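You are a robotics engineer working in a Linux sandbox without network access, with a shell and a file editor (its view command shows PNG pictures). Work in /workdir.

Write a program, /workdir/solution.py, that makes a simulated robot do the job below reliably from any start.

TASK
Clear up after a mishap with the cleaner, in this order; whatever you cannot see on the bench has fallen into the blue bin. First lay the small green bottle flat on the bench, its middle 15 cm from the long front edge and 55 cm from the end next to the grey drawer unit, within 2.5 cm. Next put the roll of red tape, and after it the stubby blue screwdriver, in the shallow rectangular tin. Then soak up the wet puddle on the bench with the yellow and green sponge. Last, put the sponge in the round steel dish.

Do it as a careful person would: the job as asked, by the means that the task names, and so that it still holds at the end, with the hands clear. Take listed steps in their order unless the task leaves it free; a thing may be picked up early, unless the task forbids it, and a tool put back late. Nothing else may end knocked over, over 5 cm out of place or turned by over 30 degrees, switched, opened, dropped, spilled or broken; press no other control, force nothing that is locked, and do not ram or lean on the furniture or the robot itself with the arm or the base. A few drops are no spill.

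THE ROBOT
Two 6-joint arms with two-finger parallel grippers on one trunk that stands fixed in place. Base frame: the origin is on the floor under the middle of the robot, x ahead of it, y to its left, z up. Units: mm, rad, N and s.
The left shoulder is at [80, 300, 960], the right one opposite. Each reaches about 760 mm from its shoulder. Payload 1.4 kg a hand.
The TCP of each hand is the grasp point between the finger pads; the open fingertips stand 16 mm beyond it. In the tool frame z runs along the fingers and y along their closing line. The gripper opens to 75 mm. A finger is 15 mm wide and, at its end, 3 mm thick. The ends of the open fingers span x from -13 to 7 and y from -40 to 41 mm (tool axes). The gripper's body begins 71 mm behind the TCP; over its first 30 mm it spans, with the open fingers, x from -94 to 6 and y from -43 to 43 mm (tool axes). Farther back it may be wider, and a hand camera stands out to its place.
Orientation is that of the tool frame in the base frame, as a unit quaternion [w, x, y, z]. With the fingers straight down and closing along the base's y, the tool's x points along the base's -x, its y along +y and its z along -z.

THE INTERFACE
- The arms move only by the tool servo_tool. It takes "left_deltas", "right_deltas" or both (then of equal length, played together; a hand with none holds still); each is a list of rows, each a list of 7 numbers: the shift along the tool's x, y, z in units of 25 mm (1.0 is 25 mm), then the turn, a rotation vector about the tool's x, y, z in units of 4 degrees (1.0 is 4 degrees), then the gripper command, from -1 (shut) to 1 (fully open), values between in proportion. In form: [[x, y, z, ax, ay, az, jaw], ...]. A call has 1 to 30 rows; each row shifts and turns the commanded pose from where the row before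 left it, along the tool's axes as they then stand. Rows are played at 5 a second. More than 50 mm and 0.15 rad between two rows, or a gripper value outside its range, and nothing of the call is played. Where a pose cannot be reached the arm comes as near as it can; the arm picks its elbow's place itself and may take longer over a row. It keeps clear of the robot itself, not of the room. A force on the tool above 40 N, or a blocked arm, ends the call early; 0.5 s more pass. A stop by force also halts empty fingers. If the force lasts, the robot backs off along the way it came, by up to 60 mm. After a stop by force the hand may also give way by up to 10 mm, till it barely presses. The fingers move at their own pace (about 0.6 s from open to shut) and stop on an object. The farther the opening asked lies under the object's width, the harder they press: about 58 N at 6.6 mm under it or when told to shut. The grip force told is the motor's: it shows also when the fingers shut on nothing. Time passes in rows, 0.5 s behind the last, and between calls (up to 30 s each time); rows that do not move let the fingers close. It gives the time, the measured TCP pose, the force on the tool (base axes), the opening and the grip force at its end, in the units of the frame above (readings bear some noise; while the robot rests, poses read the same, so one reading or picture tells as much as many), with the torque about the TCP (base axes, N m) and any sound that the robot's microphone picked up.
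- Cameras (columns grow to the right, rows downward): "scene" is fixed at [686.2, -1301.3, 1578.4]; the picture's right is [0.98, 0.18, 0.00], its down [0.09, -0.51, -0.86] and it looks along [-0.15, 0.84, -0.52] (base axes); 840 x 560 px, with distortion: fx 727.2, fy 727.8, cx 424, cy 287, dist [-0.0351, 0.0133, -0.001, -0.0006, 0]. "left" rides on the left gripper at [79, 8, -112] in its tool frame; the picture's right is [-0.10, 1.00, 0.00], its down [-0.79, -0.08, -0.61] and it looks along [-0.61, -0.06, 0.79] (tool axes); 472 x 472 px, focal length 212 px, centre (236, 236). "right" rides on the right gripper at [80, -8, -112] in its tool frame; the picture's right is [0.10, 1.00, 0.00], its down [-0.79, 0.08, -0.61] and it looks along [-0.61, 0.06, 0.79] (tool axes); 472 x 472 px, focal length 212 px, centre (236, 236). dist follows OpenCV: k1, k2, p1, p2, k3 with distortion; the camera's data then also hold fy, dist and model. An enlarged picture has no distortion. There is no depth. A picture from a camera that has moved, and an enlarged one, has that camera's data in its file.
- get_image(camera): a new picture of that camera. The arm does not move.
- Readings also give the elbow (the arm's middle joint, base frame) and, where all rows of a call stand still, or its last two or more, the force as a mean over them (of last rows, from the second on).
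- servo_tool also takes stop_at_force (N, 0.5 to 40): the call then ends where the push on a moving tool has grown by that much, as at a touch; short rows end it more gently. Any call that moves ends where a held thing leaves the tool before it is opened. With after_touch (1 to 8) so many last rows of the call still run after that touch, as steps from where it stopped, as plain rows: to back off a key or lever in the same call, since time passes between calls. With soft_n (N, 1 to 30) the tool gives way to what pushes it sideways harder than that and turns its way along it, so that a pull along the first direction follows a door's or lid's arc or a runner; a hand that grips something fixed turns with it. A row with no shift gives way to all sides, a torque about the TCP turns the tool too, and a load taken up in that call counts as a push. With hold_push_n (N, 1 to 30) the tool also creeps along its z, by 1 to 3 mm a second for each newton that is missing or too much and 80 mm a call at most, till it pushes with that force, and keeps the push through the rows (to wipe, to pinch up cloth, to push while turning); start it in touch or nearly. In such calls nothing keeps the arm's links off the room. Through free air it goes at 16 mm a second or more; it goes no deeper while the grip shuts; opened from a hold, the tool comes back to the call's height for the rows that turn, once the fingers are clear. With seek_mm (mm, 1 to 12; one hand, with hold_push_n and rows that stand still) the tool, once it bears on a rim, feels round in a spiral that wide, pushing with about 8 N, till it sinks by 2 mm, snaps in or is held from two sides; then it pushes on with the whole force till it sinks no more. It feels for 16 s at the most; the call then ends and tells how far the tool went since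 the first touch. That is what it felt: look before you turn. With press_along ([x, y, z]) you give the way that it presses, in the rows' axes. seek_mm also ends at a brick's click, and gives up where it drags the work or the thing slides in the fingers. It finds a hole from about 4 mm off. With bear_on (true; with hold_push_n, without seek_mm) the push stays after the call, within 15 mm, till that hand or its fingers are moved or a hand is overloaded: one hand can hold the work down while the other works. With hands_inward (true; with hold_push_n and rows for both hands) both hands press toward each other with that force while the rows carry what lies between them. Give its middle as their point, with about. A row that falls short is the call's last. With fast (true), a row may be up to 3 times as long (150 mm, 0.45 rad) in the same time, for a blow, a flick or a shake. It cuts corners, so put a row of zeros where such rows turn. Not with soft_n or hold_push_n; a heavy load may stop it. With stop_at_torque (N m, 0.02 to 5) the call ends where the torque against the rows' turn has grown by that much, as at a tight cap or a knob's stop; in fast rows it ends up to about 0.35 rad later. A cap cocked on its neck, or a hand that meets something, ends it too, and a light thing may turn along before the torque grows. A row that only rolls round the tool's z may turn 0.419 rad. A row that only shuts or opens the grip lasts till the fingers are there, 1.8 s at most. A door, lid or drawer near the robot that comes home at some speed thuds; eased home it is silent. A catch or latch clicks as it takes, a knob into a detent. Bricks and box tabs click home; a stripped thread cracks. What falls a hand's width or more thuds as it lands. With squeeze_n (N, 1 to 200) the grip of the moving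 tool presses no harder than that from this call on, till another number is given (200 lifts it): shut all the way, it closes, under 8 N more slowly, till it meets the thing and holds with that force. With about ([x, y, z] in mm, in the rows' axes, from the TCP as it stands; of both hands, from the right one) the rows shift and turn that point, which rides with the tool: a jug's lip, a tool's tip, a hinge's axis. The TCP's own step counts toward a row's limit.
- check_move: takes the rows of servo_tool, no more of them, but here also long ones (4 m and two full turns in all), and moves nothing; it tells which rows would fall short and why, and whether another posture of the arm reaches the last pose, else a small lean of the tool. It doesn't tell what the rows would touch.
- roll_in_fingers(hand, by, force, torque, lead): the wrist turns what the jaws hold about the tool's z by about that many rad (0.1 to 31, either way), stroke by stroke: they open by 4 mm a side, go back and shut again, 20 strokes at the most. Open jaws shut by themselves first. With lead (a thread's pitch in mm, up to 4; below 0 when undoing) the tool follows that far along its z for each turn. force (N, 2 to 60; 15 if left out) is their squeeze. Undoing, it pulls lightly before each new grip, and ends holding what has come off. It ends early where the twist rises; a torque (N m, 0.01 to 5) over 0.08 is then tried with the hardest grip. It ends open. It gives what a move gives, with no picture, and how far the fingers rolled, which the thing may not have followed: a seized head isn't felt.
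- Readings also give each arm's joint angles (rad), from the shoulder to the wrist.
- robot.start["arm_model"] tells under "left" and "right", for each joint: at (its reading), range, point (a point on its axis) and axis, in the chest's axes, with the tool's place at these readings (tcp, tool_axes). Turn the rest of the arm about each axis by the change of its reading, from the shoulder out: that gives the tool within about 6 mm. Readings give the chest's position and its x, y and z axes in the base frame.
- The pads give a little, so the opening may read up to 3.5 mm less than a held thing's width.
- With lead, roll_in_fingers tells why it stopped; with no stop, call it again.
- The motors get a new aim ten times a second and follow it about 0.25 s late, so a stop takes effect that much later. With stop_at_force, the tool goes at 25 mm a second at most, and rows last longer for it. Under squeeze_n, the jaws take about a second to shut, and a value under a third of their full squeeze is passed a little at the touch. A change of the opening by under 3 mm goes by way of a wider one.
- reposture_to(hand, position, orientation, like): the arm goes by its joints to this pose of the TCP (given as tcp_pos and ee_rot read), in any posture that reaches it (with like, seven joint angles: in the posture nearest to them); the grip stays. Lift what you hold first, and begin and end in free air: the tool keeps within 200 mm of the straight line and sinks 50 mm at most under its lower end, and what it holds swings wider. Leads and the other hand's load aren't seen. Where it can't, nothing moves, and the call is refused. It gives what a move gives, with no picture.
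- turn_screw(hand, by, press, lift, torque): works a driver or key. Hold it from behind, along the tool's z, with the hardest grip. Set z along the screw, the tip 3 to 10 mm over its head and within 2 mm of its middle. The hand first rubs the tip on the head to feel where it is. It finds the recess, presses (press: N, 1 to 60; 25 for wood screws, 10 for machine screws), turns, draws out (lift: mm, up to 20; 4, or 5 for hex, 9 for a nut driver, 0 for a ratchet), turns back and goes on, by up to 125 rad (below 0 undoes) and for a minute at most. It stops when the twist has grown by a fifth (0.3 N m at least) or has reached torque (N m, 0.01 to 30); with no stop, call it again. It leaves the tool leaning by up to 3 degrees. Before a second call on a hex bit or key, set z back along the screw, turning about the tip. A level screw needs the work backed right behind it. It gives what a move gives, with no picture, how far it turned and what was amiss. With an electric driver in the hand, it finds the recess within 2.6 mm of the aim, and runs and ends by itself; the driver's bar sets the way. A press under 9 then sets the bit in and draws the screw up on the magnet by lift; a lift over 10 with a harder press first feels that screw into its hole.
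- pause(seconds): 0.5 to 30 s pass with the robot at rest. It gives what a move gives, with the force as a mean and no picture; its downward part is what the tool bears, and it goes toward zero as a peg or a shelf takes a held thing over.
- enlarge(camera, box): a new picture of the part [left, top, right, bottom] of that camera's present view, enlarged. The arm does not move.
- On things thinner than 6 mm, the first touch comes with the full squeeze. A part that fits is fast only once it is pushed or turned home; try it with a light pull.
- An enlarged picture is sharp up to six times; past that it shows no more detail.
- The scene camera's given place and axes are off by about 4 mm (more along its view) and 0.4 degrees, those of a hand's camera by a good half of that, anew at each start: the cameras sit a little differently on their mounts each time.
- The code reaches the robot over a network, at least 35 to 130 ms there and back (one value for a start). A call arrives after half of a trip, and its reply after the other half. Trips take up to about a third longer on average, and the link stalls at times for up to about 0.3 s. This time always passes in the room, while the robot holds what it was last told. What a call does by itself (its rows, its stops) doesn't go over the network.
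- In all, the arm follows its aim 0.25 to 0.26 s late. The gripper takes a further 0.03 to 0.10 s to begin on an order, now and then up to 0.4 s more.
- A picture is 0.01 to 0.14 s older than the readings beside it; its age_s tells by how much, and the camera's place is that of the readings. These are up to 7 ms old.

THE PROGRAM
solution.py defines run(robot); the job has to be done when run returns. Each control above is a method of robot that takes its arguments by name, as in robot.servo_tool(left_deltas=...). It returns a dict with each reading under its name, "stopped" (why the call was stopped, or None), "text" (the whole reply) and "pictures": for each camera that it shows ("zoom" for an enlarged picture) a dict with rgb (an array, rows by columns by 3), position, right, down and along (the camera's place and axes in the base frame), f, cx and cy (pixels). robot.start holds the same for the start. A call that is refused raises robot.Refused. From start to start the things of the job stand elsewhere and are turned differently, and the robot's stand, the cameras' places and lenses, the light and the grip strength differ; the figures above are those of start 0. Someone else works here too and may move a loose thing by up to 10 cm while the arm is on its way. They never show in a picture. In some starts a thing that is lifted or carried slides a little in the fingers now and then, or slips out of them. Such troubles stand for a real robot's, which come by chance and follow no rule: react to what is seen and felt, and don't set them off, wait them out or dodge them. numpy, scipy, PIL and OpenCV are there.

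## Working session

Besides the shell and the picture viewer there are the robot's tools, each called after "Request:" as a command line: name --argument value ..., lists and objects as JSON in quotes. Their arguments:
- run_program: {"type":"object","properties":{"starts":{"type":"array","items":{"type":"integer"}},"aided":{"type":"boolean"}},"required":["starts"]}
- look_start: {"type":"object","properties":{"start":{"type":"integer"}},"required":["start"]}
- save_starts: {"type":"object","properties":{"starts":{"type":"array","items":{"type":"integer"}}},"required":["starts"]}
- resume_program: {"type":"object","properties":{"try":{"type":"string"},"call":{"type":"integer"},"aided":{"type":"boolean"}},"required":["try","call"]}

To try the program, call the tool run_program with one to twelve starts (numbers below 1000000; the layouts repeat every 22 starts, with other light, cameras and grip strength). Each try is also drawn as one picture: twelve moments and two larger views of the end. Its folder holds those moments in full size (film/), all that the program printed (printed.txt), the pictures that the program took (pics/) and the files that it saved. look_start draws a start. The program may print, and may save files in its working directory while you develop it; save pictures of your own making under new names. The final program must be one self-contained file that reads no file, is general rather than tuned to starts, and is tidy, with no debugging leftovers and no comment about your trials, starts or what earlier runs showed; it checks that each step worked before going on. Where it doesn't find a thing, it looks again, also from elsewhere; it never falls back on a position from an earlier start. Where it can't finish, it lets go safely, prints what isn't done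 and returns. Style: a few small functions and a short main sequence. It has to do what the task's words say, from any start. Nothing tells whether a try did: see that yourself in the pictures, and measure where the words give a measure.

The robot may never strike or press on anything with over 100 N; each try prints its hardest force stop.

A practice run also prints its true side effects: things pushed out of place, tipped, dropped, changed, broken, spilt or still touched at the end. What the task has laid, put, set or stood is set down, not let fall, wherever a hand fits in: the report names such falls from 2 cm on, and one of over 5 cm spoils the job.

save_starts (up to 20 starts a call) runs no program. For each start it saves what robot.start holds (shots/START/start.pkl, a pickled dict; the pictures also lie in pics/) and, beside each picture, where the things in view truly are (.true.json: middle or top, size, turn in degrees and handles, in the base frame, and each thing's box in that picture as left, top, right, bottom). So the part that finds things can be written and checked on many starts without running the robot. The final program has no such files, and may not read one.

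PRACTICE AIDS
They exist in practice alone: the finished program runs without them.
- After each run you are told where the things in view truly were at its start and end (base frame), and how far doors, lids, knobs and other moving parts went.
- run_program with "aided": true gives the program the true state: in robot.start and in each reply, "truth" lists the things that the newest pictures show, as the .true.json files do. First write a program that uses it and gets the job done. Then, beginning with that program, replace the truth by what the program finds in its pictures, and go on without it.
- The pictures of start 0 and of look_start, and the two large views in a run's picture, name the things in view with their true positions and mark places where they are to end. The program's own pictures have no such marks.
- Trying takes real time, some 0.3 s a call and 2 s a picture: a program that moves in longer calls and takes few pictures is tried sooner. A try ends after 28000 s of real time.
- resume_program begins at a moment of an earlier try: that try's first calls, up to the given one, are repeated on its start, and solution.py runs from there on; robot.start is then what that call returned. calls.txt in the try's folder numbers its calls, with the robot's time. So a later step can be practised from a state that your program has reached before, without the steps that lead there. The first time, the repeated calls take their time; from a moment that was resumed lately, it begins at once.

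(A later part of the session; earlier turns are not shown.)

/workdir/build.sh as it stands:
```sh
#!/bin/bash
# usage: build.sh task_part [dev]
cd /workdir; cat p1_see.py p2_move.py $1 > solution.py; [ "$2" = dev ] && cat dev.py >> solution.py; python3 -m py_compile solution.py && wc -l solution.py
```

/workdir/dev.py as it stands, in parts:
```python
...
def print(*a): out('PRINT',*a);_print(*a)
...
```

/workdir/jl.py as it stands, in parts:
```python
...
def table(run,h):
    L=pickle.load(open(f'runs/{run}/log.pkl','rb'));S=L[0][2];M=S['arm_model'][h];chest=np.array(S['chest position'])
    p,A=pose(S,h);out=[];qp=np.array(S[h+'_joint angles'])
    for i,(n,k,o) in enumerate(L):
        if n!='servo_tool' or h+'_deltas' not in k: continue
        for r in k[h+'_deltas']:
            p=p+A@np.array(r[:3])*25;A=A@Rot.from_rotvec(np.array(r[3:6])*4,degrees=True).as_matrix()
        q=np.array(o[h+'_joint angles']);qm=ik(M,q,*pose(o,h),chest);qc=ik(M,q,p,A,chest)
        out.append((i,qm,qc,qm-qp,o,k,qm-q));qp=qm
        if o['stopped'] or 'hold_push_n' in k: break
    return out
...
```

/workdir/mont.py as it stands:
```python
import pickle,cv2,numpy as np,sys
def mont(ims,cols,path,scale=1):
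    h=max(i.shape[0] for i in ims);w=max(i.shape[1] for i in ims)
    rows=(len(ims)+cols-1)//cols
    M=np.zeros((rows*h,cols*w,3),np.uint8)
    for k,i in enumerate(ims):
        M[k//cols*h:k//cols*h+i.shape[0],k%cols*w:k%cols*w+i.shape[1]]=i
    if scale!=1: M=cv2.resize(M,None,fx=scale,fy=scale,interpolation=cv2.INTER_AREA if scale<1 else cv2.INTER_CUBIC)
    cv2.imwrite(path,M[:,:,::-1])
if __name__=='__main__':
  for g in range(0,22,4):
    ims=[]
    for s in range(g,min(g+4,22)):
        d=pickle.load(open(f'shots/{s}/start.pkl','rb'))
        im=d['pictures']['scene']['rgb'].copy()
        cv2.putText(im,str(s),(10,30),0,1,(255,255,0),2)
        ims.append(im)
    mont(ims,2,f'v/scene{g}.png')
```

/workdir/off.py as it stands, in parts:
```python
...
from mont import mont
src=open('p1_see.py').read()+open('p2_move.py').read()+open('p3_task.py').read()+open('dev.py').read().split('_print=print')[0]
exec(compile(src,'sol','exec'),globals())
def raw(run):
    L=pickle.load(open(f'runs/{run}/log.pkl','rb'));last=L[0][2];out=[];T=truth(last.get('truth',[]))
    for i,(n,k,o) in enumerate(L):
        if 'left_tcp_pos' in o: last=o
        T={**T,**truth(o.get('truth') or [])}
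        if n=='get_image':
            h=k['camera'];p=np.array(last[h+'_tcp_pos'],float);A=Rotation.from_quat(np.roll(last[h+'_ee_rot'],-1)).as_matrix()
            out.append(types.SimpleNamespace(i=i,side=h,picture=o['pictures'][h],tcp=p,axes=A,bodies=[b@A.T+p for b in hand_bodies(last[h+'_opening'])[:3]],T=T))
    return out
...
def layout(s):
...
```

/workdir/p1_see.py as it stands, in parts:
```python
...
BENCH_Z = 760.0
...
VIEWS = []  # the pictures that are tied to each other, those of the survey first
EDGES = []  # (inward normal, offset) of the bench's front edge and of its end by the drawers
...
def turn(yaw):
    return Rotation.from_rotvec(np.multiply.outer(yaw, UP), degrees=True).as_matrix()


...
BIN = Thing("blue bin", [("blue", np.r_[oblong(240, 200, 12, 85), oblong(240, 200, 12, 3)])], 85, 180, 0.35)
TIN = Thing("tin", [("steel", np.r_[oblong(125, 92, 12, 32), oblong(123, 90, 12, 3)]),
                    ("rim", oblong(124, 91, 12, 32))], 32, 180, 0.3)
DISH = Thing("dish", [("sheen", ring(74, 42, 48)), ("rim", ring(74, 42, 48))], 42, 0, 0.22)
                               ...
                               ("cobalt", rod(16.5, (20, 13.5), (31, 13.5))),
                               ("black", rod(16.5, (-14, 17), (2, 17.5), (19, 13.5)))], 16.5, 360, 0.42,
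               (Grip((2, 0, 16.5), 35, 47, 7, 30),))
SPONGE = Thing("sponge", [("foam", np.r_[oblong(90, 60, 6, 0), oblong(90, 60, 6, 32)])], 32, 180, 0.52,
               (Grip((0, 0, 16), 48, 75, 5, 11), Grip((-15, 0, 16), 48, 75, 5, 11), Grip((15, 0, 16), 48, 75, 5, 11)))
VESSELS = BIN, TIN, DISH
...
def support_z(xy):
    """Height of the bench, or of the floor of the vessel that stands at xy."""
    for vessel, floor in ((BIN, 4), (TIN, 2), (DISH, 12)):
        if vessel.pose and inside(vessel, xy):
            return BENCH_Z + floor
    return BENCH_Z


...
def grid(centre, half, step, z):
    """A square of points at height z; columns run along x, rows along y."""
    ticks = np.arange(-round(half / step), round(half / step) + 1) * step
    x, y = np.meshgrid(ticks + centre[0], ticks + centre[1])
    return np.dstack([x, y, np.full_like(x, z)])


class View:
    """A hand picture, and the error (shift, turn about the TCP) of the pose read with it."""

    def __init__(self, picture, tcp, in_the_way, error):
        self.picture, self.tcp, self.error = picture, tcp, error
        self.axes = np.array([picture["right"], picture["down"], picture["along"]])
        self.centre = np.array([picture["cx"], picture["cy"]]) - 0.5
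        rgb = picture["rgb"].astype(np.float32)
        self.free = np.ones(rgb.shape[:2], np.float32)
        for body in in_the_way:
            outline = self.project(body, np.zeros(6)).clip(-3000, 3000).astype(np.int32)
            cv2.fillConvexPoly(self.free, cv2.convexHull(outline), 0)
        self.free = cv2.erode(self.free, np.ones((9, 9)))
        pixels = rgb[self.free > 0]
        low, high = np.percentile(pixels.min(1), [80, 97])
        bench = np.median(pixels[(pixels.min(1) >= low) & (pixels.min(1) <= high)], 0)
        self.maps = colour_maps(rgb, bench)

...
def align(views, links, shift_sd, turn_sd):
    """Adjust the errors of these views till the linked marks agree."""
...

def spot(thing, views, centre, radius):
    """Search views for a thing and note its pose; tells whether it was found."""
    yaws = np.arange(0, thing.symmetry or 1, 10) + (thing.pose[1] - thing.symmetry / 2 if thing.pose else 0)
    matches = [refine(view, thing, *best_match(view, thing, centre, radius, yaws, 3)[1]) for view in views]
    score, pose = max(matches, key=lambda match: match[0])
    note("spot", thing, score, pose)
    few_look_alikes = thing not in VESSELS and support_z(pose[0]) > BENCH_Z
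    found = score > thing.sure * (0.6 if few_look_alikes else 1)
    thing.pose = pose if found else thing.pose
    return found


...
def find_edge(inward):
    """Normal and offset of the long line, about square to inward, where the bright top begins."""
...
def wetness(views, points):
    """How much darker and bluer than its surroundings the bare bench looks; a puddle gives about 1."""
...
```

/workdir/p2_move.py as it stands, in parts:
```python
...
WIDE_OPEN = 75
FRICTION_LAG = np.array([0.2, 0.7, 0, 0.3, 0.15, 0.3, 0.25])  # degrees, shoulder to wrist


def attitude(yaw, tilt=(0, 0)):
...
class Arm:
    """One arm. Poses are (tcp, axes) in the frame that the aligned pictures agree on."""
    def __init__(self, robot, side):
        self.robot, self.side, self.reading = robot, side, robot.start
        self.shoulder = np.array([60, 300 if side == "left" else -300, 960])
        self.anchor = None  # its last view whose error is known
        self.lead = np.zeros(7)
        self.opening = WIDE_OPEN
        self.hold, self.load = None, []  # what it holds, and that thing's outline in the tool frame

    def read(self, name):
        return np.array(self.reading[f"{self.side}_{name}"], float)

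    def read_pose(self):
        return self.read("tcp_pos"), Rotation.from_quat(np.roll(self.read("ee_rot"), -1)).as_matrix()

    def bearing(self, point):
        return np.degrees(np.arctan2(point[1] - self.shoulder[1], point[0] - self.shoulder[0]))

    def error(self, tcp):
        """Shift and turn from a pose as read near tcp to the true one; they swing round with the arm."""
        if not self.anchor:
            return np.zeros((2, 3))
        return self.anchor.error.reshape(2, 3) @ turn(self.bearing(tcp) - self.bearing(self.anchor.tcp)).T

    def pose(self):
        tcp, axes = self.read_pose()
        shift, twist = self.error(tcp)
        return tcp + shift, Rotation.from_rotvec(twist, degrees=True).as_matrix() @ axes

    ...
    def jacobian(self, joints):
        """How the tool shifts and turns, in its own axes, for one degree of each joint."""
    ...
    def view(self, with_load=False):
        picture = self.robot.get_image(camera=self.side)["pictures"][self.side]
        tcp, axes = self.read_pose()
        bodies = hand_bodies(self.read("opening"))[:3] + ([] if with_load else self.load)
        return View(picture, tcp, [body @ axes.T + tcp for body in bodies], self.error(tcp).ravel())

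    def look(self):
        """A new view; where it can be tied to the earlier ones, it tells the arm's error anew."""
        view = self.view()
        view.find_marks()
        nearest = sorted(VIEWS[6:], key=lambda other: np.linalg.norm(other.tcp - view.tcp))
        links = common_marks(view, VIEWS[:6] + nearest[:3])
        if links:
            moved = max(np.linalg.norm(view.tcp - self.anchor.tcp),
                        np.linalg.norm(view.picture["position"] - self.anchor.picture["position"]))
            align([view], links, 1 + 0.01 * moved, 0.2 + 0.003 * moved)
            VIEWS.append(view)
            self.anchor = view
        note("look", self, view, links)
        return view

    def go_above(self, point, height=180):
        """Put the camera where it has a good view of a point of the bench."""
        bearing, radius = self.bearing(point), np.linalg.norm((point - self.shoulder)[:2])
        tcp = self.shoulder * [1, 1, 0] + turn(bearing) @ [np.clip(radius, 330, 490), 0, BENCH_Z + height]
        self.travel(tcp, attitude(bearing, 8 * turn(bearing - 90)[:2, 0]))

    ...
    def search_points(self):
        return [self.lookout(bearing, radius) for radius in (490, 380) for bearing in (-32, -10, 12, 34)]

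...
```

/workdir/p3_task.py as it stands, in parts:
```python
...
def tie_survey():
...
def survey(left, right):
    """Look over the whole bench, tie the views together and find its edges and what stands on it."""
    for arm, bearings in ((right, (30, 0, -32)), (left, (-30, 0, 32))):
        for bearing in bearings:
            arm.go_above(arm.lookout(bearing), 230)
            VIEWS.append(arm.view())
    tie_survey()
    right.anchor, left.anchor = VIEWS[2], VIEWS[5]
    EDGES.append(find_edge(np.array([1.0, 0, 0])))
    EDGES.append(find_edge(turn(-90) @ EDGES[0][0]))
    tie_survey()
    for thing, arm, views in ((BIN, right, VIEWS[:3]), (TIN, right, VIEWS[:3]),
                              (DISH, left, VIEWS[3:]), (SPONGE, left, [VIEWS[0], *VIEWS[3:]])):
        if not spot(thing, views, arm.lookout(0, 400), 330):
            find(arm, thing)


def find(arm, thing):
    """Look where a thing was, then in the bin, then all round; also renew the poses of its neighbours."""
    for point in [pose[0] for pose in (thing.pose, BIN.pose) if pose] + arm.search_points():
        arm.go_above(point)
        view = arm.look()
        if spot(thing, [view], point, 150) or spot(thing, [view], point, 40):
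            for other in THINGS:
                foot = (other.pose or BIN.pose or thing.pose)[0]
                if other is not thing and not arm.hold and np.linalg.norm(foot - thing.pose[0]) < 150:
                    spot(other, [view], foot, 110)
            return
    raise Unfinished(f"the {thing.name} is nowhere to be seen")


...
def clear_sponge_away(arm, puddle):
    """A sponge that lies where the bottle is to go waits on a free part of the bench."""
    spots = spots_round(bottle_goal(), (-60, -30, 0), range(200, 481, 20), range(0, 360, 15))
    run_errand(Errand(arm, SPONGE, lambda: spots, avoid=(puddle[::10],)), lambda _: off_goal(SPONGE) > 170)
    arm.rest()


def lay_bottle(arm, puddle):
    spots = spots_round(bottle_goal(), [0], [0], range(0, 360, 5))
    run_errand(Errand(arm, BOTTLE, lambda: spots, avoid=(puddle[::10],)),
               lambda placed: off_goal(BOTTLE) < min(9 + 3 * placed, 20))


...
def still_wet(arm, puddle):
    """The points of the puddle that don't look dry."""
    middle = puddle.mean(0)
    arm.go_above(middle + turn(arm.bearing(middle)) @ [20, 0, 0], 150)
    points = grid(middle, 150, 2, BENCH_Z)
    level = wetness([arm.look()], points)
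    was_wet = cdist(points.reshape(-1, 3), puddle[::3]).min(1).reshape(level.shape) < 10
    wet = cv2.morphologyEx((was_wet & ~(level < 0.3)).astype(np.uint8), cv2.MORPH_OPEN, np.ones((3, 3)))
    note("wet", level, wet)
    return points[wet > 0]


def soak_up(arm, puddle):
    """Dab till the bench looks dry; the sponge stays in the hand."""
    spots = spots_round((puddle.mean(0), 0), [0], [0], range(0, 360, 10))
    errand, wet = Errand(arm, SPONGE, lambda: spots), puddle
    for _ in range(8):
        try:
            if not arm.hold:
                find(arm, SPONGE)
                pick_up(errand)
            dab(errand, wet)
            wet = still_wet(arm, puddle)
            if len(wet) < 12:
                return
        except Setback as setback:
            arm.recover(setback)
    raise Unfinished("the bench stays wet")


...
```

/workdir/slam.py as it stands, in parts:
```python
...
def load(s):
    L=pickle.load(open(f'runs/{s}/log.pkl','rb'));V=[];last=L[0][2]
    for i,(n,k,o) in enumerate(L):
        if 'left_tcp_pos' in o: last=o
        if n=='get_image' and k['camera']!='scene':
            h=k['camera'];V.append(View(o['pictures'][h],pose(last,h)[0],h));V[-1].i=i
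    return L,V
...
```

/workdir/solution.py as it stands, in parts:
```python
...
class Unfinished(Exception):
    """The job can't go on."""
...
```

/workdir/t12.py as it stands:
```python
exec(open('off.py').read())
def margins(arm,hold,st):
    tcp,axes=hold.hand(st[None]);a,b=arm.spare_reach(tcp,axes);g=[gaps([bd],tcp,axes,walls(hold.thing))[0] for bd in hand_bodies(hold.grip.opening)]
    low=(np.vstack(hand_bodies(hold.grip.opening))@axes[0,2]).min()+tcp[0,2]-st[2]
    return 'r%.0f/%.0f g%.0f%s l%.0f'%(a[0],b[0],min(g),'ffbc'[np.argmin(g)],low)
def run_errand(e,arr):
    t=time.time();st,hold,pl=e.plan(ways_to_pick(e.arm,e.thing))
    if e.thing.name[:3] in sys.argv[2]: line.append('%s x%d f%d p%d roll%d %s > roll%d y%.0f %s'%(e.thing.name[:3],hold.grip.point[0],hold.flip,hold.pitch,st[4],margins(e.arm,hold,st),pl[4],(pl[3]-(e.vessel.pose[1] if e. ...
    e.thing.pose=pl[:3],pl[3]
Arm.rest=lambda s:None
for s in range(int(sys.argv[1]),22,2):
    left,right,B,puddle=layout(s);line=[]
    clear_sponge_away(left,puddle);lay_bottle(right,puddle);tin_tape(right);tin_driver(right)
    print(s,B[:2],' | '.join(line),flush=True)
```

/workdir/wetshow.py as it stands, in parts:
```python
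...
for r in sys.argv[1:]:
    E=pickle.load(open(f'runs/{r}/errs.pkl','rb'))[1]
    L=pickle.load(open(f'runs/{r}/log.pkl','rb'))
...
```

View /workdir/v/show.png

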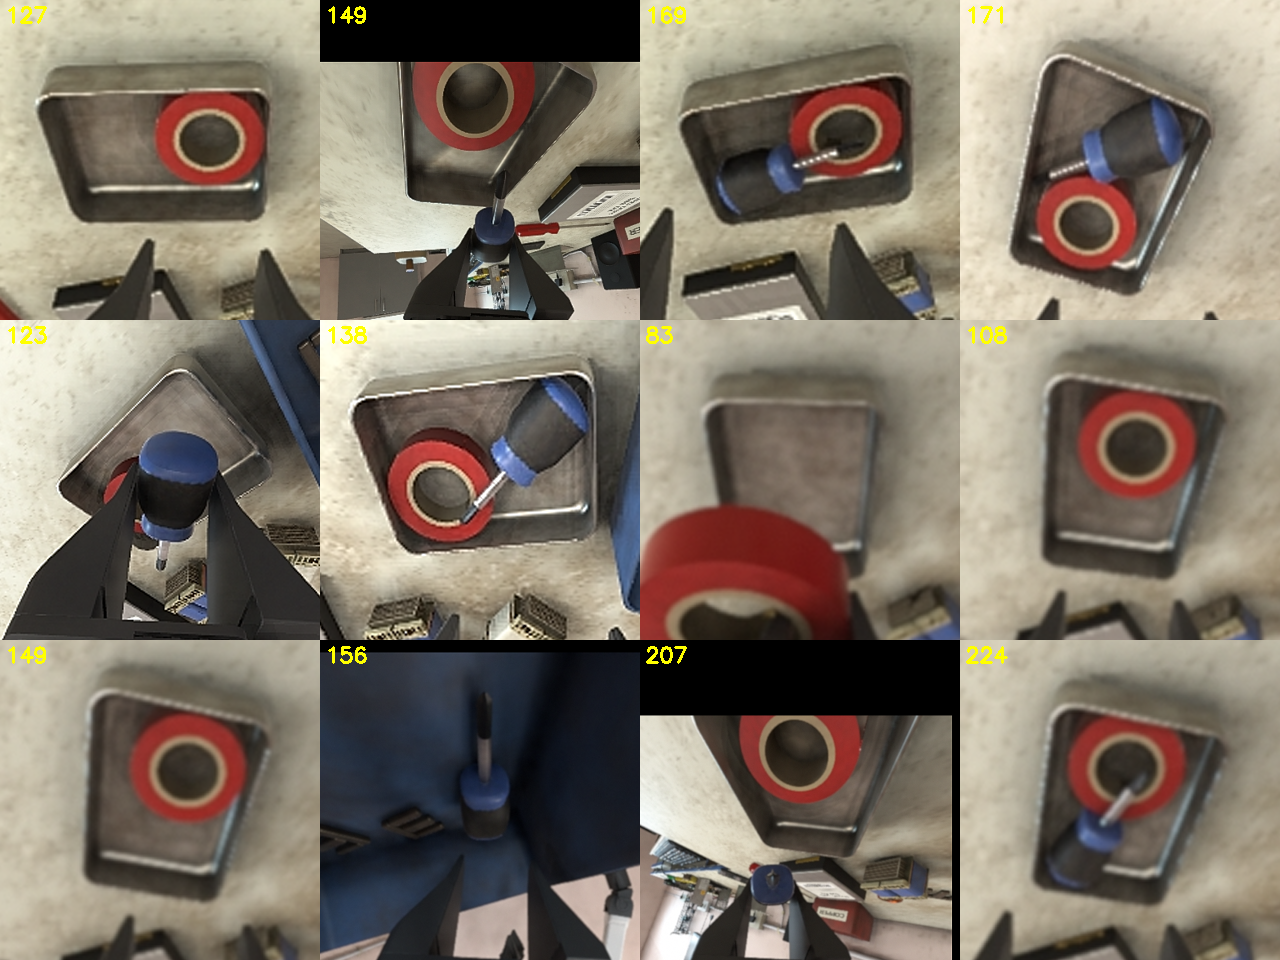

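```bash
cd /workdir && cat > t15.py <<'E'
exec(open('off.py').read())
def data(run):
    L=pickle.load(open(f'runs/{run}/log.pkl','rb'));E,_,S=pickle.load(open(f'runs/{run}/errs.pkl','rb'))
    links={int(l.split()[0]):int(l.split()[-1]) for l in open(f'runs/{run}/dev.txt') if l.split()[1:2]==['look']}
    D={'left':[],'right':[]};last=L[0][2];k=0
    for i,(n,kw,o) in enumerate(L):
        if 'left_tcp_pos' in o: last=o
        if n=='get_image':
            h=kw['camera'];e=S[k] if k<6 else E.get(i) if links.get(i,0)>=60 else None;k+=1
            if e is not None: D[h].append(dict(i=i,e=np.array(e),p=np.array(last[h+'_tcp_pos'],float),A=Rotation.from_quat(np.roll(last[h+'_ee_rot'],-1)).as_matrix(),q=np.array(last[h+'_joint angles'],float)))
    return D,L[0][2]
runs=[r for r in sorted(os.listdir('runs')) if r[:3] in('010','011','008') and os.path.exists(f'runs/{r}/errs.pkl')]
ALL=[]
for r in runs:
    try: D,start=data(r)
    except Exception as e: print(r,e);continue
    for h in D:
        arm=Arm(types.SimpleNamespace(start=start),h)
        for d in D[h]:
            J=arm.jacobian(d['q']);d['J']=np.r_[d['A']@J[:3],d['A']@J[3:]];d['b']=arm.bearing(d['p'])
        ALL.append((r,h,D[h]))
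pickle.dump(ALL,open('v/errdata.pkl','wb'))
def report(name,pred):
    R=[];big=[]
    for r,h,ds in ALL:
        for k in range(3,len(ds)):
            res=ds[k]['e']-pred(ds[:k],ds[k]);R.append(res);big.append(np.degrees(np.arccos(np.clip(ds[k]['A'][:,2]@ds[k-1]['A'][:,2],-1,1)))>15)
    R=np.array(R);big=np.array(big);print('%-22s'%name,len(R),np.sqrt((R**2).mean(0)).round(2).tolist(),big.sum(),np.sqrt((R[big]**2).mean(0)).round(2).tolist(),abs(R[big]).max(0).round(1).tolist())
def pivot(Lz,Lx=0):
    def f(prev,d):
        a=prev[-1];T=turn(d['b']-a['b']);tw=T@a['e'][3:]
        s=a['e'][:3]-np.cross(np.radians(a['e'][3:]),a['A']@[Lx,0,Lz])
        return np.r_[T@s+np.cross(np.radians(tw),d['A']@[Lx,0,Lz]),tw]
    return f
for Lz in (0,100,166,240,300): report('pivot %d'%Lz,pivot(Lz))
report('pivot 166,44',pivot(166,44));report('pivot 200,44',pivot(200,44))
def joints(sd,useall):
    def f(prev,d):
        P=prev if useall else prev[-1:];W=np.array([1/2,1/2,1/2,3,3,3])
        M=np.vstack([np.c_[a['J'],np.eye(6)]*W[:,None] for a in P]+[np.diag(1/np.r_[sd,4,4,4,.7,.7,.7])]);y=np.r_[np.concatenate([a['e']*W for a in P]),np.zeros(13)]
        x=np.linalg.lstsq(M,y,rcond=None)[0];g=lambda a:np.c_[a['J'],np.eye(6)]@x
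        return g(d)+prev[-1]['e']-g(prev[-1])
    return f
for sd in ([.5,.5,.01,.7,2,2,2],[1,1,.01,1,3,3,3],[.3,.3,.01,.3,2,2,2]):
    report('joints last',joints(np.array(sd),0));report('joints all',joints(np.array(sd),1))
E
export OMP_NUM_THREADS=1 OPENBLAS_NUM_THREADS=1; python3 t15.py; sed -n 14,48p runs/011_start0/dev.txt | cut -c1-120
```

```text
pivot 0                249 [2.33, 4.12, 2.38, 0.54, 0.45, 0.21] 55 [3.13, 4.61, 3.77, 0.72, 0.54, 0.31] [12.1, 15.1, 13.2, 1.8, 1.3, 0.6]
pivot 100              249 [2.47, 4.15, 2.01, 0.54, 0.45, 0.21] 55 [2.72, 4.62, 2.71, 0.72, 0.54, 0.31] [12.2, 15.1, 9.1, 1.8, 1.3, 0.6]
pivot 166              249 [2.67, 4.2, 1.93, 0.54, 0.45, 0.21] 55 [2.71, 4.72, 2.15, 0.72, 0.54, 0.31] [12.3, 15.2, 6.4, 1.8, 1.3, 0.6]
pivot 240              249 [2.98, 4.29, 2.0, 0.54, 0.45, 0.21] 55 [2.95, 4.91, 1.83, 0.72, 0.54, 0.31] [12.4, 15.3, 4.6, 1.8, 1.3, 0.6]
pivot 300              249 [3.27, 4.38, 2.18, 0.54, 0.45, 0.21] 55 [3.31, 5.13, 1.91, 0.72, 0.54, 0.31] [12.5, 15.3, 5.9, 1.8, 1.3, 0.6]
pivot 166,44           249 [2.3, 4.18, 1.64, 0.54, 0.45, 0.21] 55 [2.74, 4.66, 1.94, 0.72, 0.54, 0.31] [12.1, 15.3, 5.0, 1.8, 1.3, 0.6]
pivot 200,44           249 [2.37, 4.22, 1.56, 0.54, 0.45, 0.21] 55 [2.71, 4.73, 1.65, 0.72, 0.54, 0.31] [12.1, 15.3, 3.7, 1.8, 1.3, 0.6]
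joints last            249 [1.89, 2.31, 1.57, 0.75, 0.25, 0.18] 55 [2.64, 2.37, 2.04, 0.82, 0.35, 0.21] [6.0, 7.5, 5.8, 3.2, 1.1, 0.7]
joints all             249 [1.29, 1.62, 1.33, 0.31, 0.16, 0.16] 55 [2.04, 1.49, 1.39, 0.33, 0.23, 0.15] [4.7, 3.8, 3.9, 1.0, 0.6, 0.6]
joints last            249 [2.04, 2.4, 1.55, 0.71, 0.24, 0.18] 55 [2.76, 2.43, 2.02, 0.79, 0.34, 0.22] [8.5, 7.8, 6.2, 3.0, 1.0, 0.7]
joints all             249 [1.23, 1.6, 1.35, 0.29, 0.16, 0.16] 55 [1.94, 1.52, 1.43, 0.32, 0.23, 0.15] [4.8, 4.2, 4.7, 0.9, 0.6, 0.6]
joints last            249 [1.73, 2.22, 1.58, 0.76, 0.26, 0.18] 55 [2.48, 2.32, 2.01, 0.83, 0.37, 0.21] [4.6, 7.2, 5.3, 3.4, 1.2, 0.7]
joints all             249 [1.33, 1.66, 1.32, 0.33, 0.16, 0.16] 55 [2.13, 1.54, 1.36, 0.35, 0.23, 0.15] [4.6, 3.7, 2.9, 1.0, 0.6, 0.6]
 16 look l [ 0.2 -3.2 -0.6 -1.2 -1.2 -1.3] 642 120
 16 spot sponge 0.28 LOW [ 563. -251.] 94 err [ -95. -364.] -0 z776 tilt None
 16 spot sponge 0.28 LOW [ 563. -251.] 94 err [ -95. -364.] -0 z776 tilt None
 17 move l [480.  40. 943.] [-32.  -9. -15.] d [5. 0. 3.] F [-10.   6.  -3.] o 74.9 sp -3
 18 look l [-0.6 -3.3  0.2 -1.2 -1.4 -1.5] 962 120
 18 spot sponge 0.85  [655. 114.] 94 err [-3.  1.] -0 z776 tilt None
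 18 puddle (882, array([498.9, 122.3, 760. ]), array([52, 80,  0])) goal (array([577.9,  28.5, 760. ]), np.float64(0.25)
 19 move l [525. 155. 941.] [-17.  -5. -16.] d [-2.  1.  1.] F [ 1. -0.  0.] o 74.9 sp -1
 20 look l [-0.3 -2.3  0.3 -1.  -1.6 -1.6] 1038 120
 20 spot sponge 0.78  [654. 115.] 94 err [-4.  2.] -0 z776 tilt None
 20 PLAN sponge 96.8 (15, 0, 16) 180 40 [654. 115. 760.  94.  15.] [516. 508. 760. 195.   0.] 
 21 jaws l [525. 156. 941.] [-17.  -5. -16.] d [0. 0. 0.] F [-4.  1. -2.] o 74.9 sp -1
 22 move l [654. 132. 896.] [-94. -41. -21.] d [ 2. -2. -4.] F [-14.   2.  -2.] o 74.9 sp -3
 23 look l [-4.9 -2.2  5.4 -0.7 -2.6 -1.4] 538 120
 23 confirm sponge 0.89  [655. 115.] 95 err [-3.  2.] 1 z776 tilt None
 24 move l [652. 132. 827.] [-92. -41. -19.] d [-0. -2.  2.] F [-12.   2.   1.] o 74.9 sp -0
 25 trim l [652. 133. 825.] [-92. -41. -20.] d [ 0. -1.  0.] F [1. 0. 2.] o 74.9 sp 1
 26 look l [-4.3 -2.4  5.8 -0.8 -2.7 -1.4] 146 120
 26 confirm sponge 0.83  [655. 117.] 95 err [-3.  4.] 1 z776 tilt None
 27 move l [651. 134. 809.] [-92. -41. -19.] d [-1. -0.  5.] F [-4. -0.  3.] o 74.9 sp 2
 28 trim l [653. 133. 808.] [-92. -41. -19.] d [ 1. -1.  3.] F [-9.  0.  2.] o 74.9 sp 0
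 29 trim l [651. 133. 803.] [-92. -41. -19.] d [-1. -1. -2.] F [-7.  0.  3.] o 74.9 sp 1
 30 move l [651. 132. 788.] [-92. -41. -18.] d [-2. -2.  8.] F [-0. -0.  5.] o 74.9 sp 1
 31 jaws l [653. 134. 781.] [-92. -41. -19.] d [0. 0. 0.] F [-9.  1.  3.] o 26.5 sp 0
 32 move l [651. 136. 801.] [-92. -40. -19.] d [ -2.   2. -15.] F [-8.  1. -2.] o 24.7 sp 1
 33 move l [655. 135. 903.] [-93. -42. -24.] d [2. 1. 3.] F [12. -1.  0.] o 24.7 sp 1
 33 PLACE sponge 3.5 (15, 0, 16) 180 40  [516. 508. 760. 195.   0.] 
 35 move l [501. 502. 906.] [ 14.   9. -36.] d [ 3. -1.  6.] F [ 4.  3. -0.] o 24.7 sp 98
 36 look l [-2.3 -0.2  4.   0.6 -2.  -1.7] 543 120
 37 move l [501. 504. 840.] [ 15.  10. -39.] d [ 3.  1. -0.] F [0. 1. 3.] o 24.7 sp 134
 38 trim l [497. 504. 838.] [ 15.  10. -38.] d [-1.  1. -2.] F [ 5.  1. -1.] o 24.7 sp 136
 39 look l [-2.8  0.5  5.1  0.7 -2.1 -1.7] 305 120
 40 move l [499. 504. 828.] [ 15.  11. -39.] d [1. 0. 3.] F [0. 1. 3.] o 24.7 sp 141
 41 trim l [497. 503. 822.] [ 15.  10. -38.] d [-1. -1. -3.] F [-3.  0.  1.] o 24.7 sp 141
 42 trim l [498. 503. 824.] [ 15.  11. -38.] d [-0. -1. -1.] F [-0. -0. -1.] o 24.7 sp 141
```

```bash
cd /workdir && python3 - <<'E'
def edit(f,*pairs):
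    s=open(f).read()
    for a,b in pairs:
        assert s.count(a)==1,(a,s.count(a)); s=s.replace(a,b)
    open(f,'w').write(s)
open('/workdir/ed.py','w').write('''def edit(f,*pairs):
    s=open(f).read()
    for a,b in pairs:
        assert s.count(a)==1,(a,s.count(a)); s=s.replace(a,b)
    open(f,'w').write(s)
''')
edit('p2_move.py',
('''FRICTION_LAG = np.array([0.2, 0.7, 0, 0.3, 0.15, 0.3, 0.25])  # degrees, shoulder to wrist
''','''FRICTION_LAG = np.array([0.2, 0.7, 0, 0.3, 0.15, 0.3, 0.25])  # degrees, shoulder to wrist
OFFSET_SD = np.array([0.5, 0.5, 0.01, 0.7, 2, 2, 2, 4, 4, 4, 0.7, 0.7, 0.7])  # of each joint, and of the whole pose
'''),
('''        self.anchor = None  # its last view whose error is known
''','''        self.views = []  # those of its views whose error is known
        self.offsets = np.zeros(len(OFFSET_SD))
'''),
('''    def error(self, tcp):
        """Shift and turn from a pose as read near tcp to the true one; they swing round with the arm."""
        if not self.anchor:
            return np.zeros((2, 3))
        return self.anchor.error.reshape(2, 3) @ turn(self.bearing(tcp) - self.bearing(self.anchor.tcp)).T
''','''    def effects(self):
        """How each of the offsets shifts and turns the tool where it now stands."""
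        return np.c_[np.kron(np.eye(2), self.read_pose()[1]) @ self.jacobian(self.read("joint angles")), np.eye(6)]

    def calibrate(self):
        """Fit the offsets to the errors of all its views, and to the last one exactly."""
        weights = np.repeat([0.5, 3], 3)
        matrix = np.vstack([view.effects * weights[:, None] for view in self.views] + [np.diag(1 / OFFSET_SD)])
        errors = np.concatenate([view.error * weights for view in self.views] + [0 * OFFSET_SD])
        self.offsets = np.linalg.lstsq(matrix, errors, rcond=None)[0]
        self.offsets[-6:] += self.views[-1].error - self.views[-1].effects @ self.offsets

    def error(self, tcp):
        """Shift and turn from a pose as read near tcp to the true one; they swing round with the arm."""
        swing = turn(self.bearing(tcp) - self.bearing(self.read("tcp_pos")))
        return (self.effects() @ self.offsets).reshape(2, 3) @ swing.T
'''),
('''        return View(picture, tcp, [body @ axes.T + tcp for body in bodies], self.error(tcp).ravel())
''','''        return View(picture, tcp, [body @ axes.T + tcp for body in bodies], self.effects(), self.error(tcp).ravel())
'''),
('''            moved = max(np.linalg.norm(view.tcp - self.anchor.tcp),
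                        np.linalg.norm(view.picture["position"] - self.anchor.picture["position"]))
            align([view], links, 1 + 0.01 * moved, 0.2 + 0.003 * moved)
            VIEWS.append(view)
            self.anchor = view
''','''            moved = min(np.linalg.norm(view.picture["position"] - self.views[-1].picture["position"]), 200)
            align([view], links, 1 + 0.01 * moved, 0.2 + 0.002 * moved)
            VIEWS.append(view)
            self.views.append(view)
            self.calibrate()
'''))
edit('p1_see.py',
('''    def __init__(self, picture, tcp, in_the_way, error):
        self.picture, self.tcp, self.error = picture, tcp, error
''','''    def __init__(self, picture, tcp, in_the_way, effects, error):
        self.picture, self.tcp, self.effects, self.error = picture, tcp, effects, error
'''),
('''def spot(thing, views, centre, radius):
    """Search views for a thing and note its pose; tells whether it was found."""''','''def spot(thing, views, centre, radius, strictness=1.0):
    """Search views for a thing and note its pose; tells whether it was found."""'''),
('''    few_look_alikes = thing not in VESSELS and support_z(pose[0]) > BENCH_Z
    found = score > thing.sure * (0.6 if few_look_alikes else 1)
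''','''    found = score > thing.sure * strictness
'''),
("16.5, 360, 0.42,","16.5, 360, 0.4,"),
("32, 180, 0.3)","32, 180, 0.26)"))
edit('p3_task.py',
('''            VIEWS.append(arm.view())
    tie_survey()
    right.anchor, left.anchor = VIEWS[2], VIEWS[5]
''','''            arm.views.append(arm.view())
    VIEWS[:] = right.views + left.views
    tie_survey()
'''),
('''    EDGES.append(find_edge(np.array([1.0, 0, 0])))
    EDGES.append(find_edge(turn(-90) @ EDGES[0][0]))
    tie_survey()
''','''    EDGES.append(find_edge(np.array([1.0, 0, 0])))
    EDGES.append(find_edge(turn(-90) @ EDGES[0][0]))
    tie_survey()
    left.calibrate()
    right.calibrate()
'''),
("        if spot(thing, [view], point, 150) or spot(thing, [view], point, 40):\n",
 "        if spot(thing, [view], point, 150) or (point is last_seen and spot(thing, [view], point, 15, 0.45)):\n"),
('''    for point in [pose[0] for pose in (thing.pose, BIN.pose) if pose] + arm.search_points():
''','''    last_seen = thing.pose and thing.pose[0]
    for point in [pose[0] for pose in (thing.pose, BIN.pose) if pose] + arm.search_points():
'''),
('''    middle = puddle.mean(0)
    arm.go_above(middle + turn(arm.bearing(middle)) @ [20, 0, 0], 150)
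    points = grid(middle, 150, 2, BENCH_Z)
    level = wetness([arm.look()], points)
''','''    middle, views = puddle.mean(0), []
    for aside in (0, 150):
        arm.go_above(middle + turn(arm.bearing(middle)) @ [20, aside, 0], 170)
        views.append(arm.look())
    points = grid(middle, 150, 2, BENCH_Z)
    level = wetness(views, points)
'''),
("~(level < 0.3)","(level > 0.33)"),("if len(wet) < 12:","if len(wet) < 25:"))
E
cat > t16.py <<'E'
exec(open('t12.py').read().split('for s in range')[0])
for s in range(int(sys.argv[1]),22,2):
    left,right,B,puddle=layout(s);line=[];p=SPONGE.pose
    clear_sponge_away(left,puddle);lay_bottle(right,puddle)
    print(s,p[0][:2],'%.0f'%(p[1]%180),' | '.join(line),flush=True)
E
export OMP_NUM_THREADS=1 OPENBLAS_NUM_THREADS=1; (python3 t16.py 0 spo,bot > v/a.txt 2>&1 & python3 t16.py 1 spo,bot > v/b.txt 2>&1; wait); cat v/a.txt v/b.txt
```

```text
0 [658. 113.] 94 spo x15 f180 p40 roll15 r-6/41 g0c l-7 > roll0 y195 r150/105 g94f l3 t1 | bot x5 f0 p35 roll-3 r28/9 g7f l6 > roll6 y15 r7/96 g14f l5 t2
2 [630.  97.] 138 spo x0 f180 p40 roll0 r31/94 g44f l3 > roll0 y165 r116/67 g95f l3 t1 | bot x5 f0 p35 roll0 r59/17 g9c l8 > roll6 y15 r17/90 g14f l5 t2
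4 [591.  75.] 12 spo x0 f180 p35 roll0 r29/80 g11f l3 > roll0 y165 r117/65 g83f l3 t1 | bot x5 f0 p30 roll0 r90/21 g9f l8 > roll0 y15 r24/88 g18f l8 t2
6 [644.  67.] 168 spo x0 f180 p45 roll0 r34/106 g17f l3 > roll0 y180 r109/112 g25f l3 t1 | bot x5 f0 p35 roll0 r59/17 g9c l8 > roll6 y15 r17/90 g14f l5 t2
8 [613.  32.] 176 spo x0 f180 p40 roll0 r22/94 g23f l3 > roll0 y195 r121/103 g32f l3 t1 | bot x5 f0 p30 roll0 r53/12 g9f l8 > roll0 y15 r20/95 g18f l8 t2
10 [641.  84.] 172 spo x0 f180 p40 roll0 r23/103 g29f l3 > roll0 y180 r139/83 g82f l3 t1 | bot x5 f0 p35 roll0 r59/17 g9c l8 > roll6 y15 r17/90 g14f l5 t2
12 [629.  56.] 168 spo x0 f180 p40 roll0 r25/104 g54f l3 > roll0 y195 r121/103 g58f l3 t2 | bot x5 f0 p30 roll0 r53/12 g9f l8 > roll0 y15 r20/95 g18f l8 t3
14 [642. 110.] 12 spo x0 f180 p45 roll0 r33/87 g60f l3 > roll0 y180 r139/107 g26f l3 t2 | bot x5 f0 p35 roll-3 r28/9 g7f l6 > roll6 y15 r7/96 g14f l5 t3
16 [643.  -9.] 151 spo x0 f180 p50 roll0 r23/113 g51f l4 > roll0 y195 r62/109 g80f l4 t3 | bot x5 f0 p25 roll3 r36/8 g9f l6 > roll0 y15 r28/99 g18f l8 t2
18 [649.  76.] 149 spo x0 f180 p45 roll0 r33/106 g37f l3 > roll0 y180 r148/84 g99f l3 t2 | bot x5 f0 p35 roll0 r59/17 g9c l8 > roll6 y15 r17/90 g14f l5 t3
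20 [588.  97.] 32 spo x0 f180 p25 roll-6 r12/61 g14c l-1 > roll0 y165 r84/99 g45f l3 t3 | bot x5 f0 p30 roll0 r90/21 g9f l8 > roll0 y15 r24/88 g18f l8 t2
1 [619.  39.] 177 spo x0 f180 p40 roll0 r20/95 g28f l3 > roll0 y165 r125/74 g91f l3 t1 | bot x5 f0 p30 roll0 r53/12 g9f l8 > roll0 y15 r20/95 g18f l8 t2
3 [650.  59.] 174 spo x0 f180 p45 roll0 r22/100 g47f l3 > roll0 y165 r115/77 g58f l3 t1 | bot x5 f0 p30 roll0 r53/12 g9f l8 > roll0 y15 r20/95 g18f l8 t2
5 [570. 119.] 89 spo x0 f180 p30 roll3 r13/39 g22c l1 > roll0 y165 r70/75 g48f l3 t1 | bot x5 f0 p30 roll0 r53/12 g9f l8 > roll0 y15 r20/95 g18f l8 t2
7 [688.  18.] 149 spo x15 f180 p50 roll0 r8/108 g32f l4 > roll0 y210 r112/109 g47f l4 t1 | bot x5 f0 p35 roll-3 r28/9 g7f l6 > roll6 y15 r7/96 g14f l5 t2
9 [596.  52.] 93 spo x0 f180 p50 roll3 r7/50 g37c l1 > roll0 y195 r68/103 g70f l4 t1 | bot x-10 f0 p20 roll6 r58/17 g14f l5 > roll0 y15 r32/91 g15f l8 t2
11 [688.  33.] 140 spo x15 f180 p50 roll0 r7/100 g46f l4 > roll0 y195 r114/106 g59f l4 t1 | bot x5 f0 p35 roll-3 r28/9 g7f l6 > roll6 y15 r7/96 g14f l5 t2
13 [584.  48.] 119 spo x0 f180 p35 roll0 r25/81 g45f l3 > roll0 y165 r127/73 g71f l3 t1 | bot x-10 f0 p20 roll6 r58/17 g14f l5 > roll0 y15 r32/91 g15f l8 t3
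15 [626.  96.] 146 spo x0 f180 p35 roll0 r21/101 g39c l3 > roll0 y180 r122/83 g99f l3 t2 | bot x5 f0 p35 roll0 r59/17 g9c l8 > roll6 y15 r17/90 g14f l5 t2
17 [564. 123.] 10 spo x0 f180 p25 roll0 r41/86 g36f l3 > roll0 y180 r115/87 g96f l3 t2 | bot x5 f0 p30 roll0 r53/12 g9f l8 > roll0 y15 r20/95 g18f l8 t2
19 [592.  37.] 12 spo x0 f180 p40 roll0 r24/78 g17f l3 > roll0 y195 r80/100 g51f l3 t2 | bot x-10 f0 p20 roll6 r58/17 g14f l5 > roll0 y15 r32/91 g15f l8 t3
21 [584. 115.] 19 spo x0 f180 p30 roll0 r30/77 g61f l3 > roll0 y195 r141/102 g36f l3 t2 | bot x5 f0 p30 roll0 r53/12 g9f l8 > roll0 y15 r20/95 g18f l8 t2
```

```bash
cd /workdir && cat > dev_sponge.py <<'E'
def snap(arm):
    r=arm.robot;P=r.start['pictures']['scene'];q=(arm.pose()[0]-P['position'])@np.array([P['right'],P['down'],P['along']]).T
    u,v=q[:2]/q[2]*P['f']+[P['cx'],P['cy']];r.get_image(camera=arm.side);r.enlarge(camera='scene',box=[int(u-60),int(v-50),int(u+60),int(v+30)])
_jaws=Arm.set_jaws
def jaws(arm,o,**k):
    if o==0: snap(arm)
    _jaws(arm,o,**k)
    if o==0: snap(arm)
Arm.set_jaws=jaws
def lay_bottle(*a): raise Unfinished('test over')
E
./build.sh p3_task.py dev; cat dev_sponge.py >> solution.py
```

```text
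1057 solution.py
```

Request:
run_program --starts '[0,22]' --aided true

```text
start 0: the program ran to its end; ended at 90 s after 56 calls; force stops 0; side effects: none; picture: runs/012_start0/film.png
truly, at the start (base frame, mm): cleaner bottle middle [534.0, -229.0, 786.0], turned -166.0 degrees; wide bench top top [650.0, -120.0, 760.0], turned -90.0 degrees; insulating tape middle [591.0, -168.0, 773.0], turned -90.0 degrees; cleaner tin middle [603.0, -484.0, 776.0], turned -100.0 degrees; stubby screwdriver middle [510.0, -140.0, 780.0], turned -90.0 degrees; sponge middle [658.0, 113.0, 776.0]; screw dish middle [616.0, 317.0, 781.0], turned -5.0 degrees; bottle cap middle [521.0, -179.0, 786.0], turned -166.0 degrees; steel bin middle [570.0, -180.0, 802.0], turned -90.0 degrees; core offcut middle [625.0, -261.0, 767.0], turned 8.0 degrees; core offcut middle [564.0, -90.0, 767.0], turned 109.0 degrees; core offcut middle [624.0, -96.0, 767.0], turned -71.0 degrees; choke core middle [756.0, -347.0, 778.0], turned -125.0 degrees; copper coil middle [752.0, -360.0, 778.0], turned -125.0 degrees; dust brush middle [750.0, 230.0, 768.0], turned -86.0 degrees; copper coil middle [766.0, -339.0, 778.0], turned -125.0 degrees
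truly, at the end (base frame, mm): cleaner bottle middle [534.0, -229.0, 786.0], turned -166.0 degrees; wide bench top top [650.0, -120.0, 760.0], turned -90.0 degrees; insulating tape middle [591.0, -168.0, 773.0], turned -90.0 degrees; cleaner tin middle [603.0, -484.0, 776.0], turned -100.0 degrees; stubby screwdriver middle [510.0, -140.0, 780.0], turned -90.0 degrees; sponge middle [541.0, 510.0, 793.0]; screw dish middle [616.0, 317.0, 781.0], turned -5.0 degrees; scrap scale tare button middle [754.0, 410.0, 779.0], slid to -0.0 (shut 0.0, open 2.0); bottle cap middle [521.0, -179.0, 786.0], turned -166.0 degrees; steel bin middle [570.0, -180.0, 802.0], turned -90.0 degrees; choke core middle [765.0, -442.0, 778.0], turned -70.0 degrees; copper coil middle [765.0, -429.0, 778.0], turned -70.0 degrees; dust brush middle [750.0, 230.0, 768.0], turned -86.0 degrees
truly, parts that move: scrap scale tare button slides from 0 (shut) to 2 (open) mm: -0 at the start, -0 to -0 on the way, -0 at the end; supply rocker switch turns from -11 (shut) to 11 (open) degrees: -11 at the start, -11 to -11 on the way, -11 at the end
Stopped, because test over. Not done: lay the bottle flat, put the tape in the tin, put the screwdriver in the tin, soak up the puddle, put the sponge in the dish, check the bottle.

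start 22: the program ran to its end; ended at 310 s after 190 calls; force stops 0; side effects: none; picture: runs/012_start22/film.png
truly, at the start (base frame, mm): cleaner bottle middle [534.0, -229.0, 786.0], turned -166.0 degrees; insulating tape middle [591.0, -168.0, 773.0], turned -90.0 degrees; cleaner tin middle [603.0, -484.0, 776.0], turned -100.0 degrees; stubby screwdriver middle [510.0, -140.0, 780.0], turned -90.0 degrees; sponge middle [658.0, 113.0, 776.0]; screw dish middle [616.0, 317.0, 781.0], turned -5.0 degrees; bottle cap middle [521.0, -179.0, 786.0], turned -166.0 degrees; steel bin middle [570.0, -180.0, 802.0], turned -90.0 degrees; core offcut middle [625.0, -261.0, 767.0], turned 8.0 degrees; core offcut middle [564.0, -90.0, 767.0], turned 109.0 degrees; copper coil middle [752.0, -360.0, 778.0], turned -125.0 degrees; dust brush middle [750.0, 230.0, 768.0], turned -86.0 degrees; copper coil middle [766.0, -339.0, 778.0], turned -125.0 degrees; scrap scale tare button middle [754.0, 410.0, 779.0], slid to -0.0 (shut 0.0, open 2.0); steel yoke middle [781.0, -365.0, 778.0], turned -125.0 degrees; copper coil middle [765.0, -429.0, 778.0], turned -70.0 degrees
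truly, at the end (base frame, mm): cleaner bottle middle [534.0, -229.0, 786.0], turned -166.0 degrees; insulating tape middle [591.0, -168.0, 773.0], turned -90.0 degrees; cleaner tin middle [603.0, -484.0, 776.0], turned -100.0 degrees; stubby screwdriver middle [510.0, -140.0, 780.0], turned -90.0 degrees; sponge middle [670.0, 110.0, 776.0]; screw dish middle [616.0, 317.0, 781.0], turned -5.0 degrees; thumb screw middle [792.0, 50.0, 849.0], turned -90.0 degrees; dust brush middle [750.0, 230.0, 768.0], turned -86.0 degrees; supply hood middle [850.0, 0.0, 804.0], turned -90.0 degrees; supply rocker switch middle [874.0, 216.0, 806.0], turned to -11.0 degrees (shut -11.0, open 11.0); sleeved loom middle [839.0, 246.0, 768.0]; dead supply board middle [845.0, 0.0, 792.0], turned -90.0 degrees; dead power supply middle [845.0, 0.0, 801.0], turned -90.0 degrees; mended supply connector middle [825.0, 310.0, 765.0], turned 0.0 degrees; core offcut middle [564.0, -90.0, 767.0], turned 109.0 degrees; start bridge middle [825.0, 330.0, 765.0], turned 0.0 degrees
truly, parts that move: scrap scale tare button slides from 0 (shut) to 2 (open) mm: -0 at the start, -0 to -0 on the way, -0 at the end; supply rocker switch turns from -11 (shut) to 11 (open) degrees: -11 at the start, -11 to -11 on the way, -11 at the end
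Trying again, because something is under the left hand.
Trying again, because something is under the left hand.
Trying again, because something is under the left hand.
Trying again, because something is under the left hand.
Trying again, because something is under the left hand.
Trying again, because something is under the left hand.
Trying again, because something is under the left hand.
Trying again, because something is under the left hand.
Trying again, because something is under the left hand.
Trying again, because something is under the left hand.
Stopped, because the sponge could not be put in its place. Not done: clear the bottle's place, lay the bottle flat, put the tape in the tin, put the screwdriver in the tin, soak up the puddle, put the sponge in the dish, check the bottle.
```

```bash
cd /workdir && sed -n 26,40p runs/012_start0/dev.txt | cut -c1-120; sed -n 19,44p runs/012_start22/dev.txt | cut -c1-120; python3 - <<'E'
import pickle,cv2
from mont import mont
L=pickle.load(open('runs/012_start0/log.pkl','rb'));ims=[]
for i,(n,k,o) in enumerate(L):
    if n=='enlarge': ims+=[L[i-1][2]['pictures']['left']['rgb'][60:380,16:456],cv2.resize(o['pictures']['zoom']['rgb'],(440,320))]
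L=pickle.load(open('runs/012_start22/log.pkl','rb'))
g=[i for i,(n,k,o) in enumerate(L) if n=='get_image']
ims+=[L[g[-1]][2]['pictures']['left']['rgb'][60:380,16:456],L[g[-3]][2]['pictures']['left']['rgb'][60:380,16:456]]
mont(ims,2,'v/show.png',1.0)
E
```

```text
 23 look l [-4.3 -2.4  5.9 -0.7 -2.5 -1.5] 575 120
 23 confirm sponge 0.89  [655. 115.] 95 err [-3.  2.] 1 z776 tilt None
 24 move l [649. 133. 819.] [-92. -41. -18.] d [-3. -0. -6.] F [-10.   1.  -1.] o 74.9 sp -1
 25 trim l [653. 132. 822.] [-92. -41. -19.] d [ 1. -1. -3.] F [ 1.  0. -3.] o 74.9 sp -1
 26 trim l [652. 133. 831.] [-92. -41. -19.] d [0. 0. 6.] F [-1. -0. -1.] o 74.9 sp 0
 27 trim l [652. 133. 824.] [-92. -41. -19.] d [ 0. -0. -1.] F [-12.   1.  -0.] o 74.9 sp 1
 28 look l [-4.6 -1.3  5.5 -1.  -2.6 -1.2] 156 120
 28 confirm sponge 0.82  [655. 118.] 95 err [-3.  5.] 1 z776 tilt None
 29 move l [653. 132. 812.] [-92. -41. -20.] d [ 1. -2.  8.] F [-8.  1.  2.] o 74.9 sp 0
 30 trim l [654. 133. 808.] [-92. -41. -19.] d [ 2. -0.  3.] F [-1. -0.  2.] o 74.9 sp -1
 31 trim l [651. 132. 804.] [-92. -41. -19.] d [-2. -1. -1.] F [ 4. -0.  3.] o 74.9 sp 0
 32 trim l [654. 134. 805.] [-92. -41. -19.] d [2. 0. 0.] F [-0. -1.  3.] o 74.9 sp -2
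 33 move l [650. 132. 787.] [-92. -41. -18.] d [-2. -2.  8.] F [-14.   2.   6.] o 74.9 sp -0
 36 jaws l [655. 134. 781.] [-92. -40. -19.] d [0. 0. 0.] F [-5. -0.  3.] o 23.9 sp 0
 39 move l [652. 135. 802.] [-92. -40. -19.] d [ -3.   1. -14.] F [ 1. -0. -2.] o 23.9 sp 0
 19 move l [474.  39. 938.] [-32.  -9. -14.] d [-2. -1. -2.] F [-3.  4. -3.] o 75.3 sp 2
 20 look l [-1.5 -0.9  0.9 -1.3 -1.  -1.6] 954 120
 20 puddle (894, array([501.4, 123.2, 760. ]), array([52, 78,  0])) goal (array([580.,  30., 760.]), np.float64(0.0)) tr
 21 move l [529. 159. 942.] [-17.  -5. -17.] d [1. 4. 2.] F [10. -3.  3.] o 75.3 sp 2
 22 look l [-1.3 -1.9  1.3 -1.3 -1.3 -1.8] 960 120
 22 spot sponge 0.79  [658. 115.] 94 err [-0.  2.] -0 z776 tilt None
 22 PLAN sponge 107.2 (15, 0, 16) 180 35 [658. 115. 760.  94.  18.] [520. 510. 760. 195.   0.] 
 23 jaws l [528. 158. 943.] [-17.  -5. -16.] d [0. 0. 0.] F [ 5. -2.  1.] o 75.3 sp 2
 24 move l [656. 130. 900.] [-93. -36. -24.] d [ 0. -3.  0.] F [-9.  2. -1.] o 75.3 sp -2
 25 look l [-3.9  1.8  4.5 -0.5 -2.1 -1.7] 643 120
 25 confirm sponge 0.91  [659. 116.] 94 err [1. 3.] -0 z776 tilt None
 26 move l [658. 133. 825.] [-93. -36. -21.] d [ 1. -0. -0.] F [-13.   2.   1.] o 75.3 sp 0
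 27 look l [-3.4  1.9  4.8 -0.5 -2.2 -1.6] 183 120
 27 confirm sponge 0.80  [659. 118.] 95 err [1. 5.] 1 z776 tilt None
 28 move l [659. 132. 815.] [-92. -36. -22.] d [ 3. -2. 10.] F [-16.   4.   3.] o 75.3 sp -0
 29 trim l [659. 134. 809.] [-91. -35. -21.] d [ 3. -1.  4.] F [ 6. -1.  3.] o 75.3 sp -0
 30 trim l [657. 133. 806.] [-92. -36. -21.] d [ 1. -2.  2.] F [ 2. -1.  4.] o 75.2 sp 1
 31 trim l [657. 134. 806.] [-91. -35. -21.] d [ 1. -0.  1.] F [ 8. -1.  3.] o 75.2 sp 0
 32 move l [659. 131. 800.] [-91. -36. -22.] d [ 3. -4. 20.] F [0. 0. 8.] o 75.2 sp 3
 32 PRINT Trying again, because something is under the left hand.
 34 move l [655. 131. 810.] [-91. -35. -21.] d [ -4.   1. -24.] F [3. 0. 1.] o 75.2 sp -1
 35 move l [655. 135. 886.] [-92. -36. -24.] d [ -4.   5. -14.] F [-4. -1. -2.] o 75.3 sp -0
 36 move l [655. 135. 901.] [-93. -36. -25.] d [ 0. -0.  1.] F [ 6. -1. -0.] o 75.3 sp 2
 37 move l [529. 156. 937.] [-18.  -6. -17.] d [ 0. -1. -3.] F [12. -3.  2.] o 75.3 sp 2
 38 look l [-0.9 -0.1  1.5 -1.2 -1.3 -1.6] 941 120
 38 spot sponge 0.80  [656. 114.] 90 err [-1.  2.] -1 z776 tilt None
```

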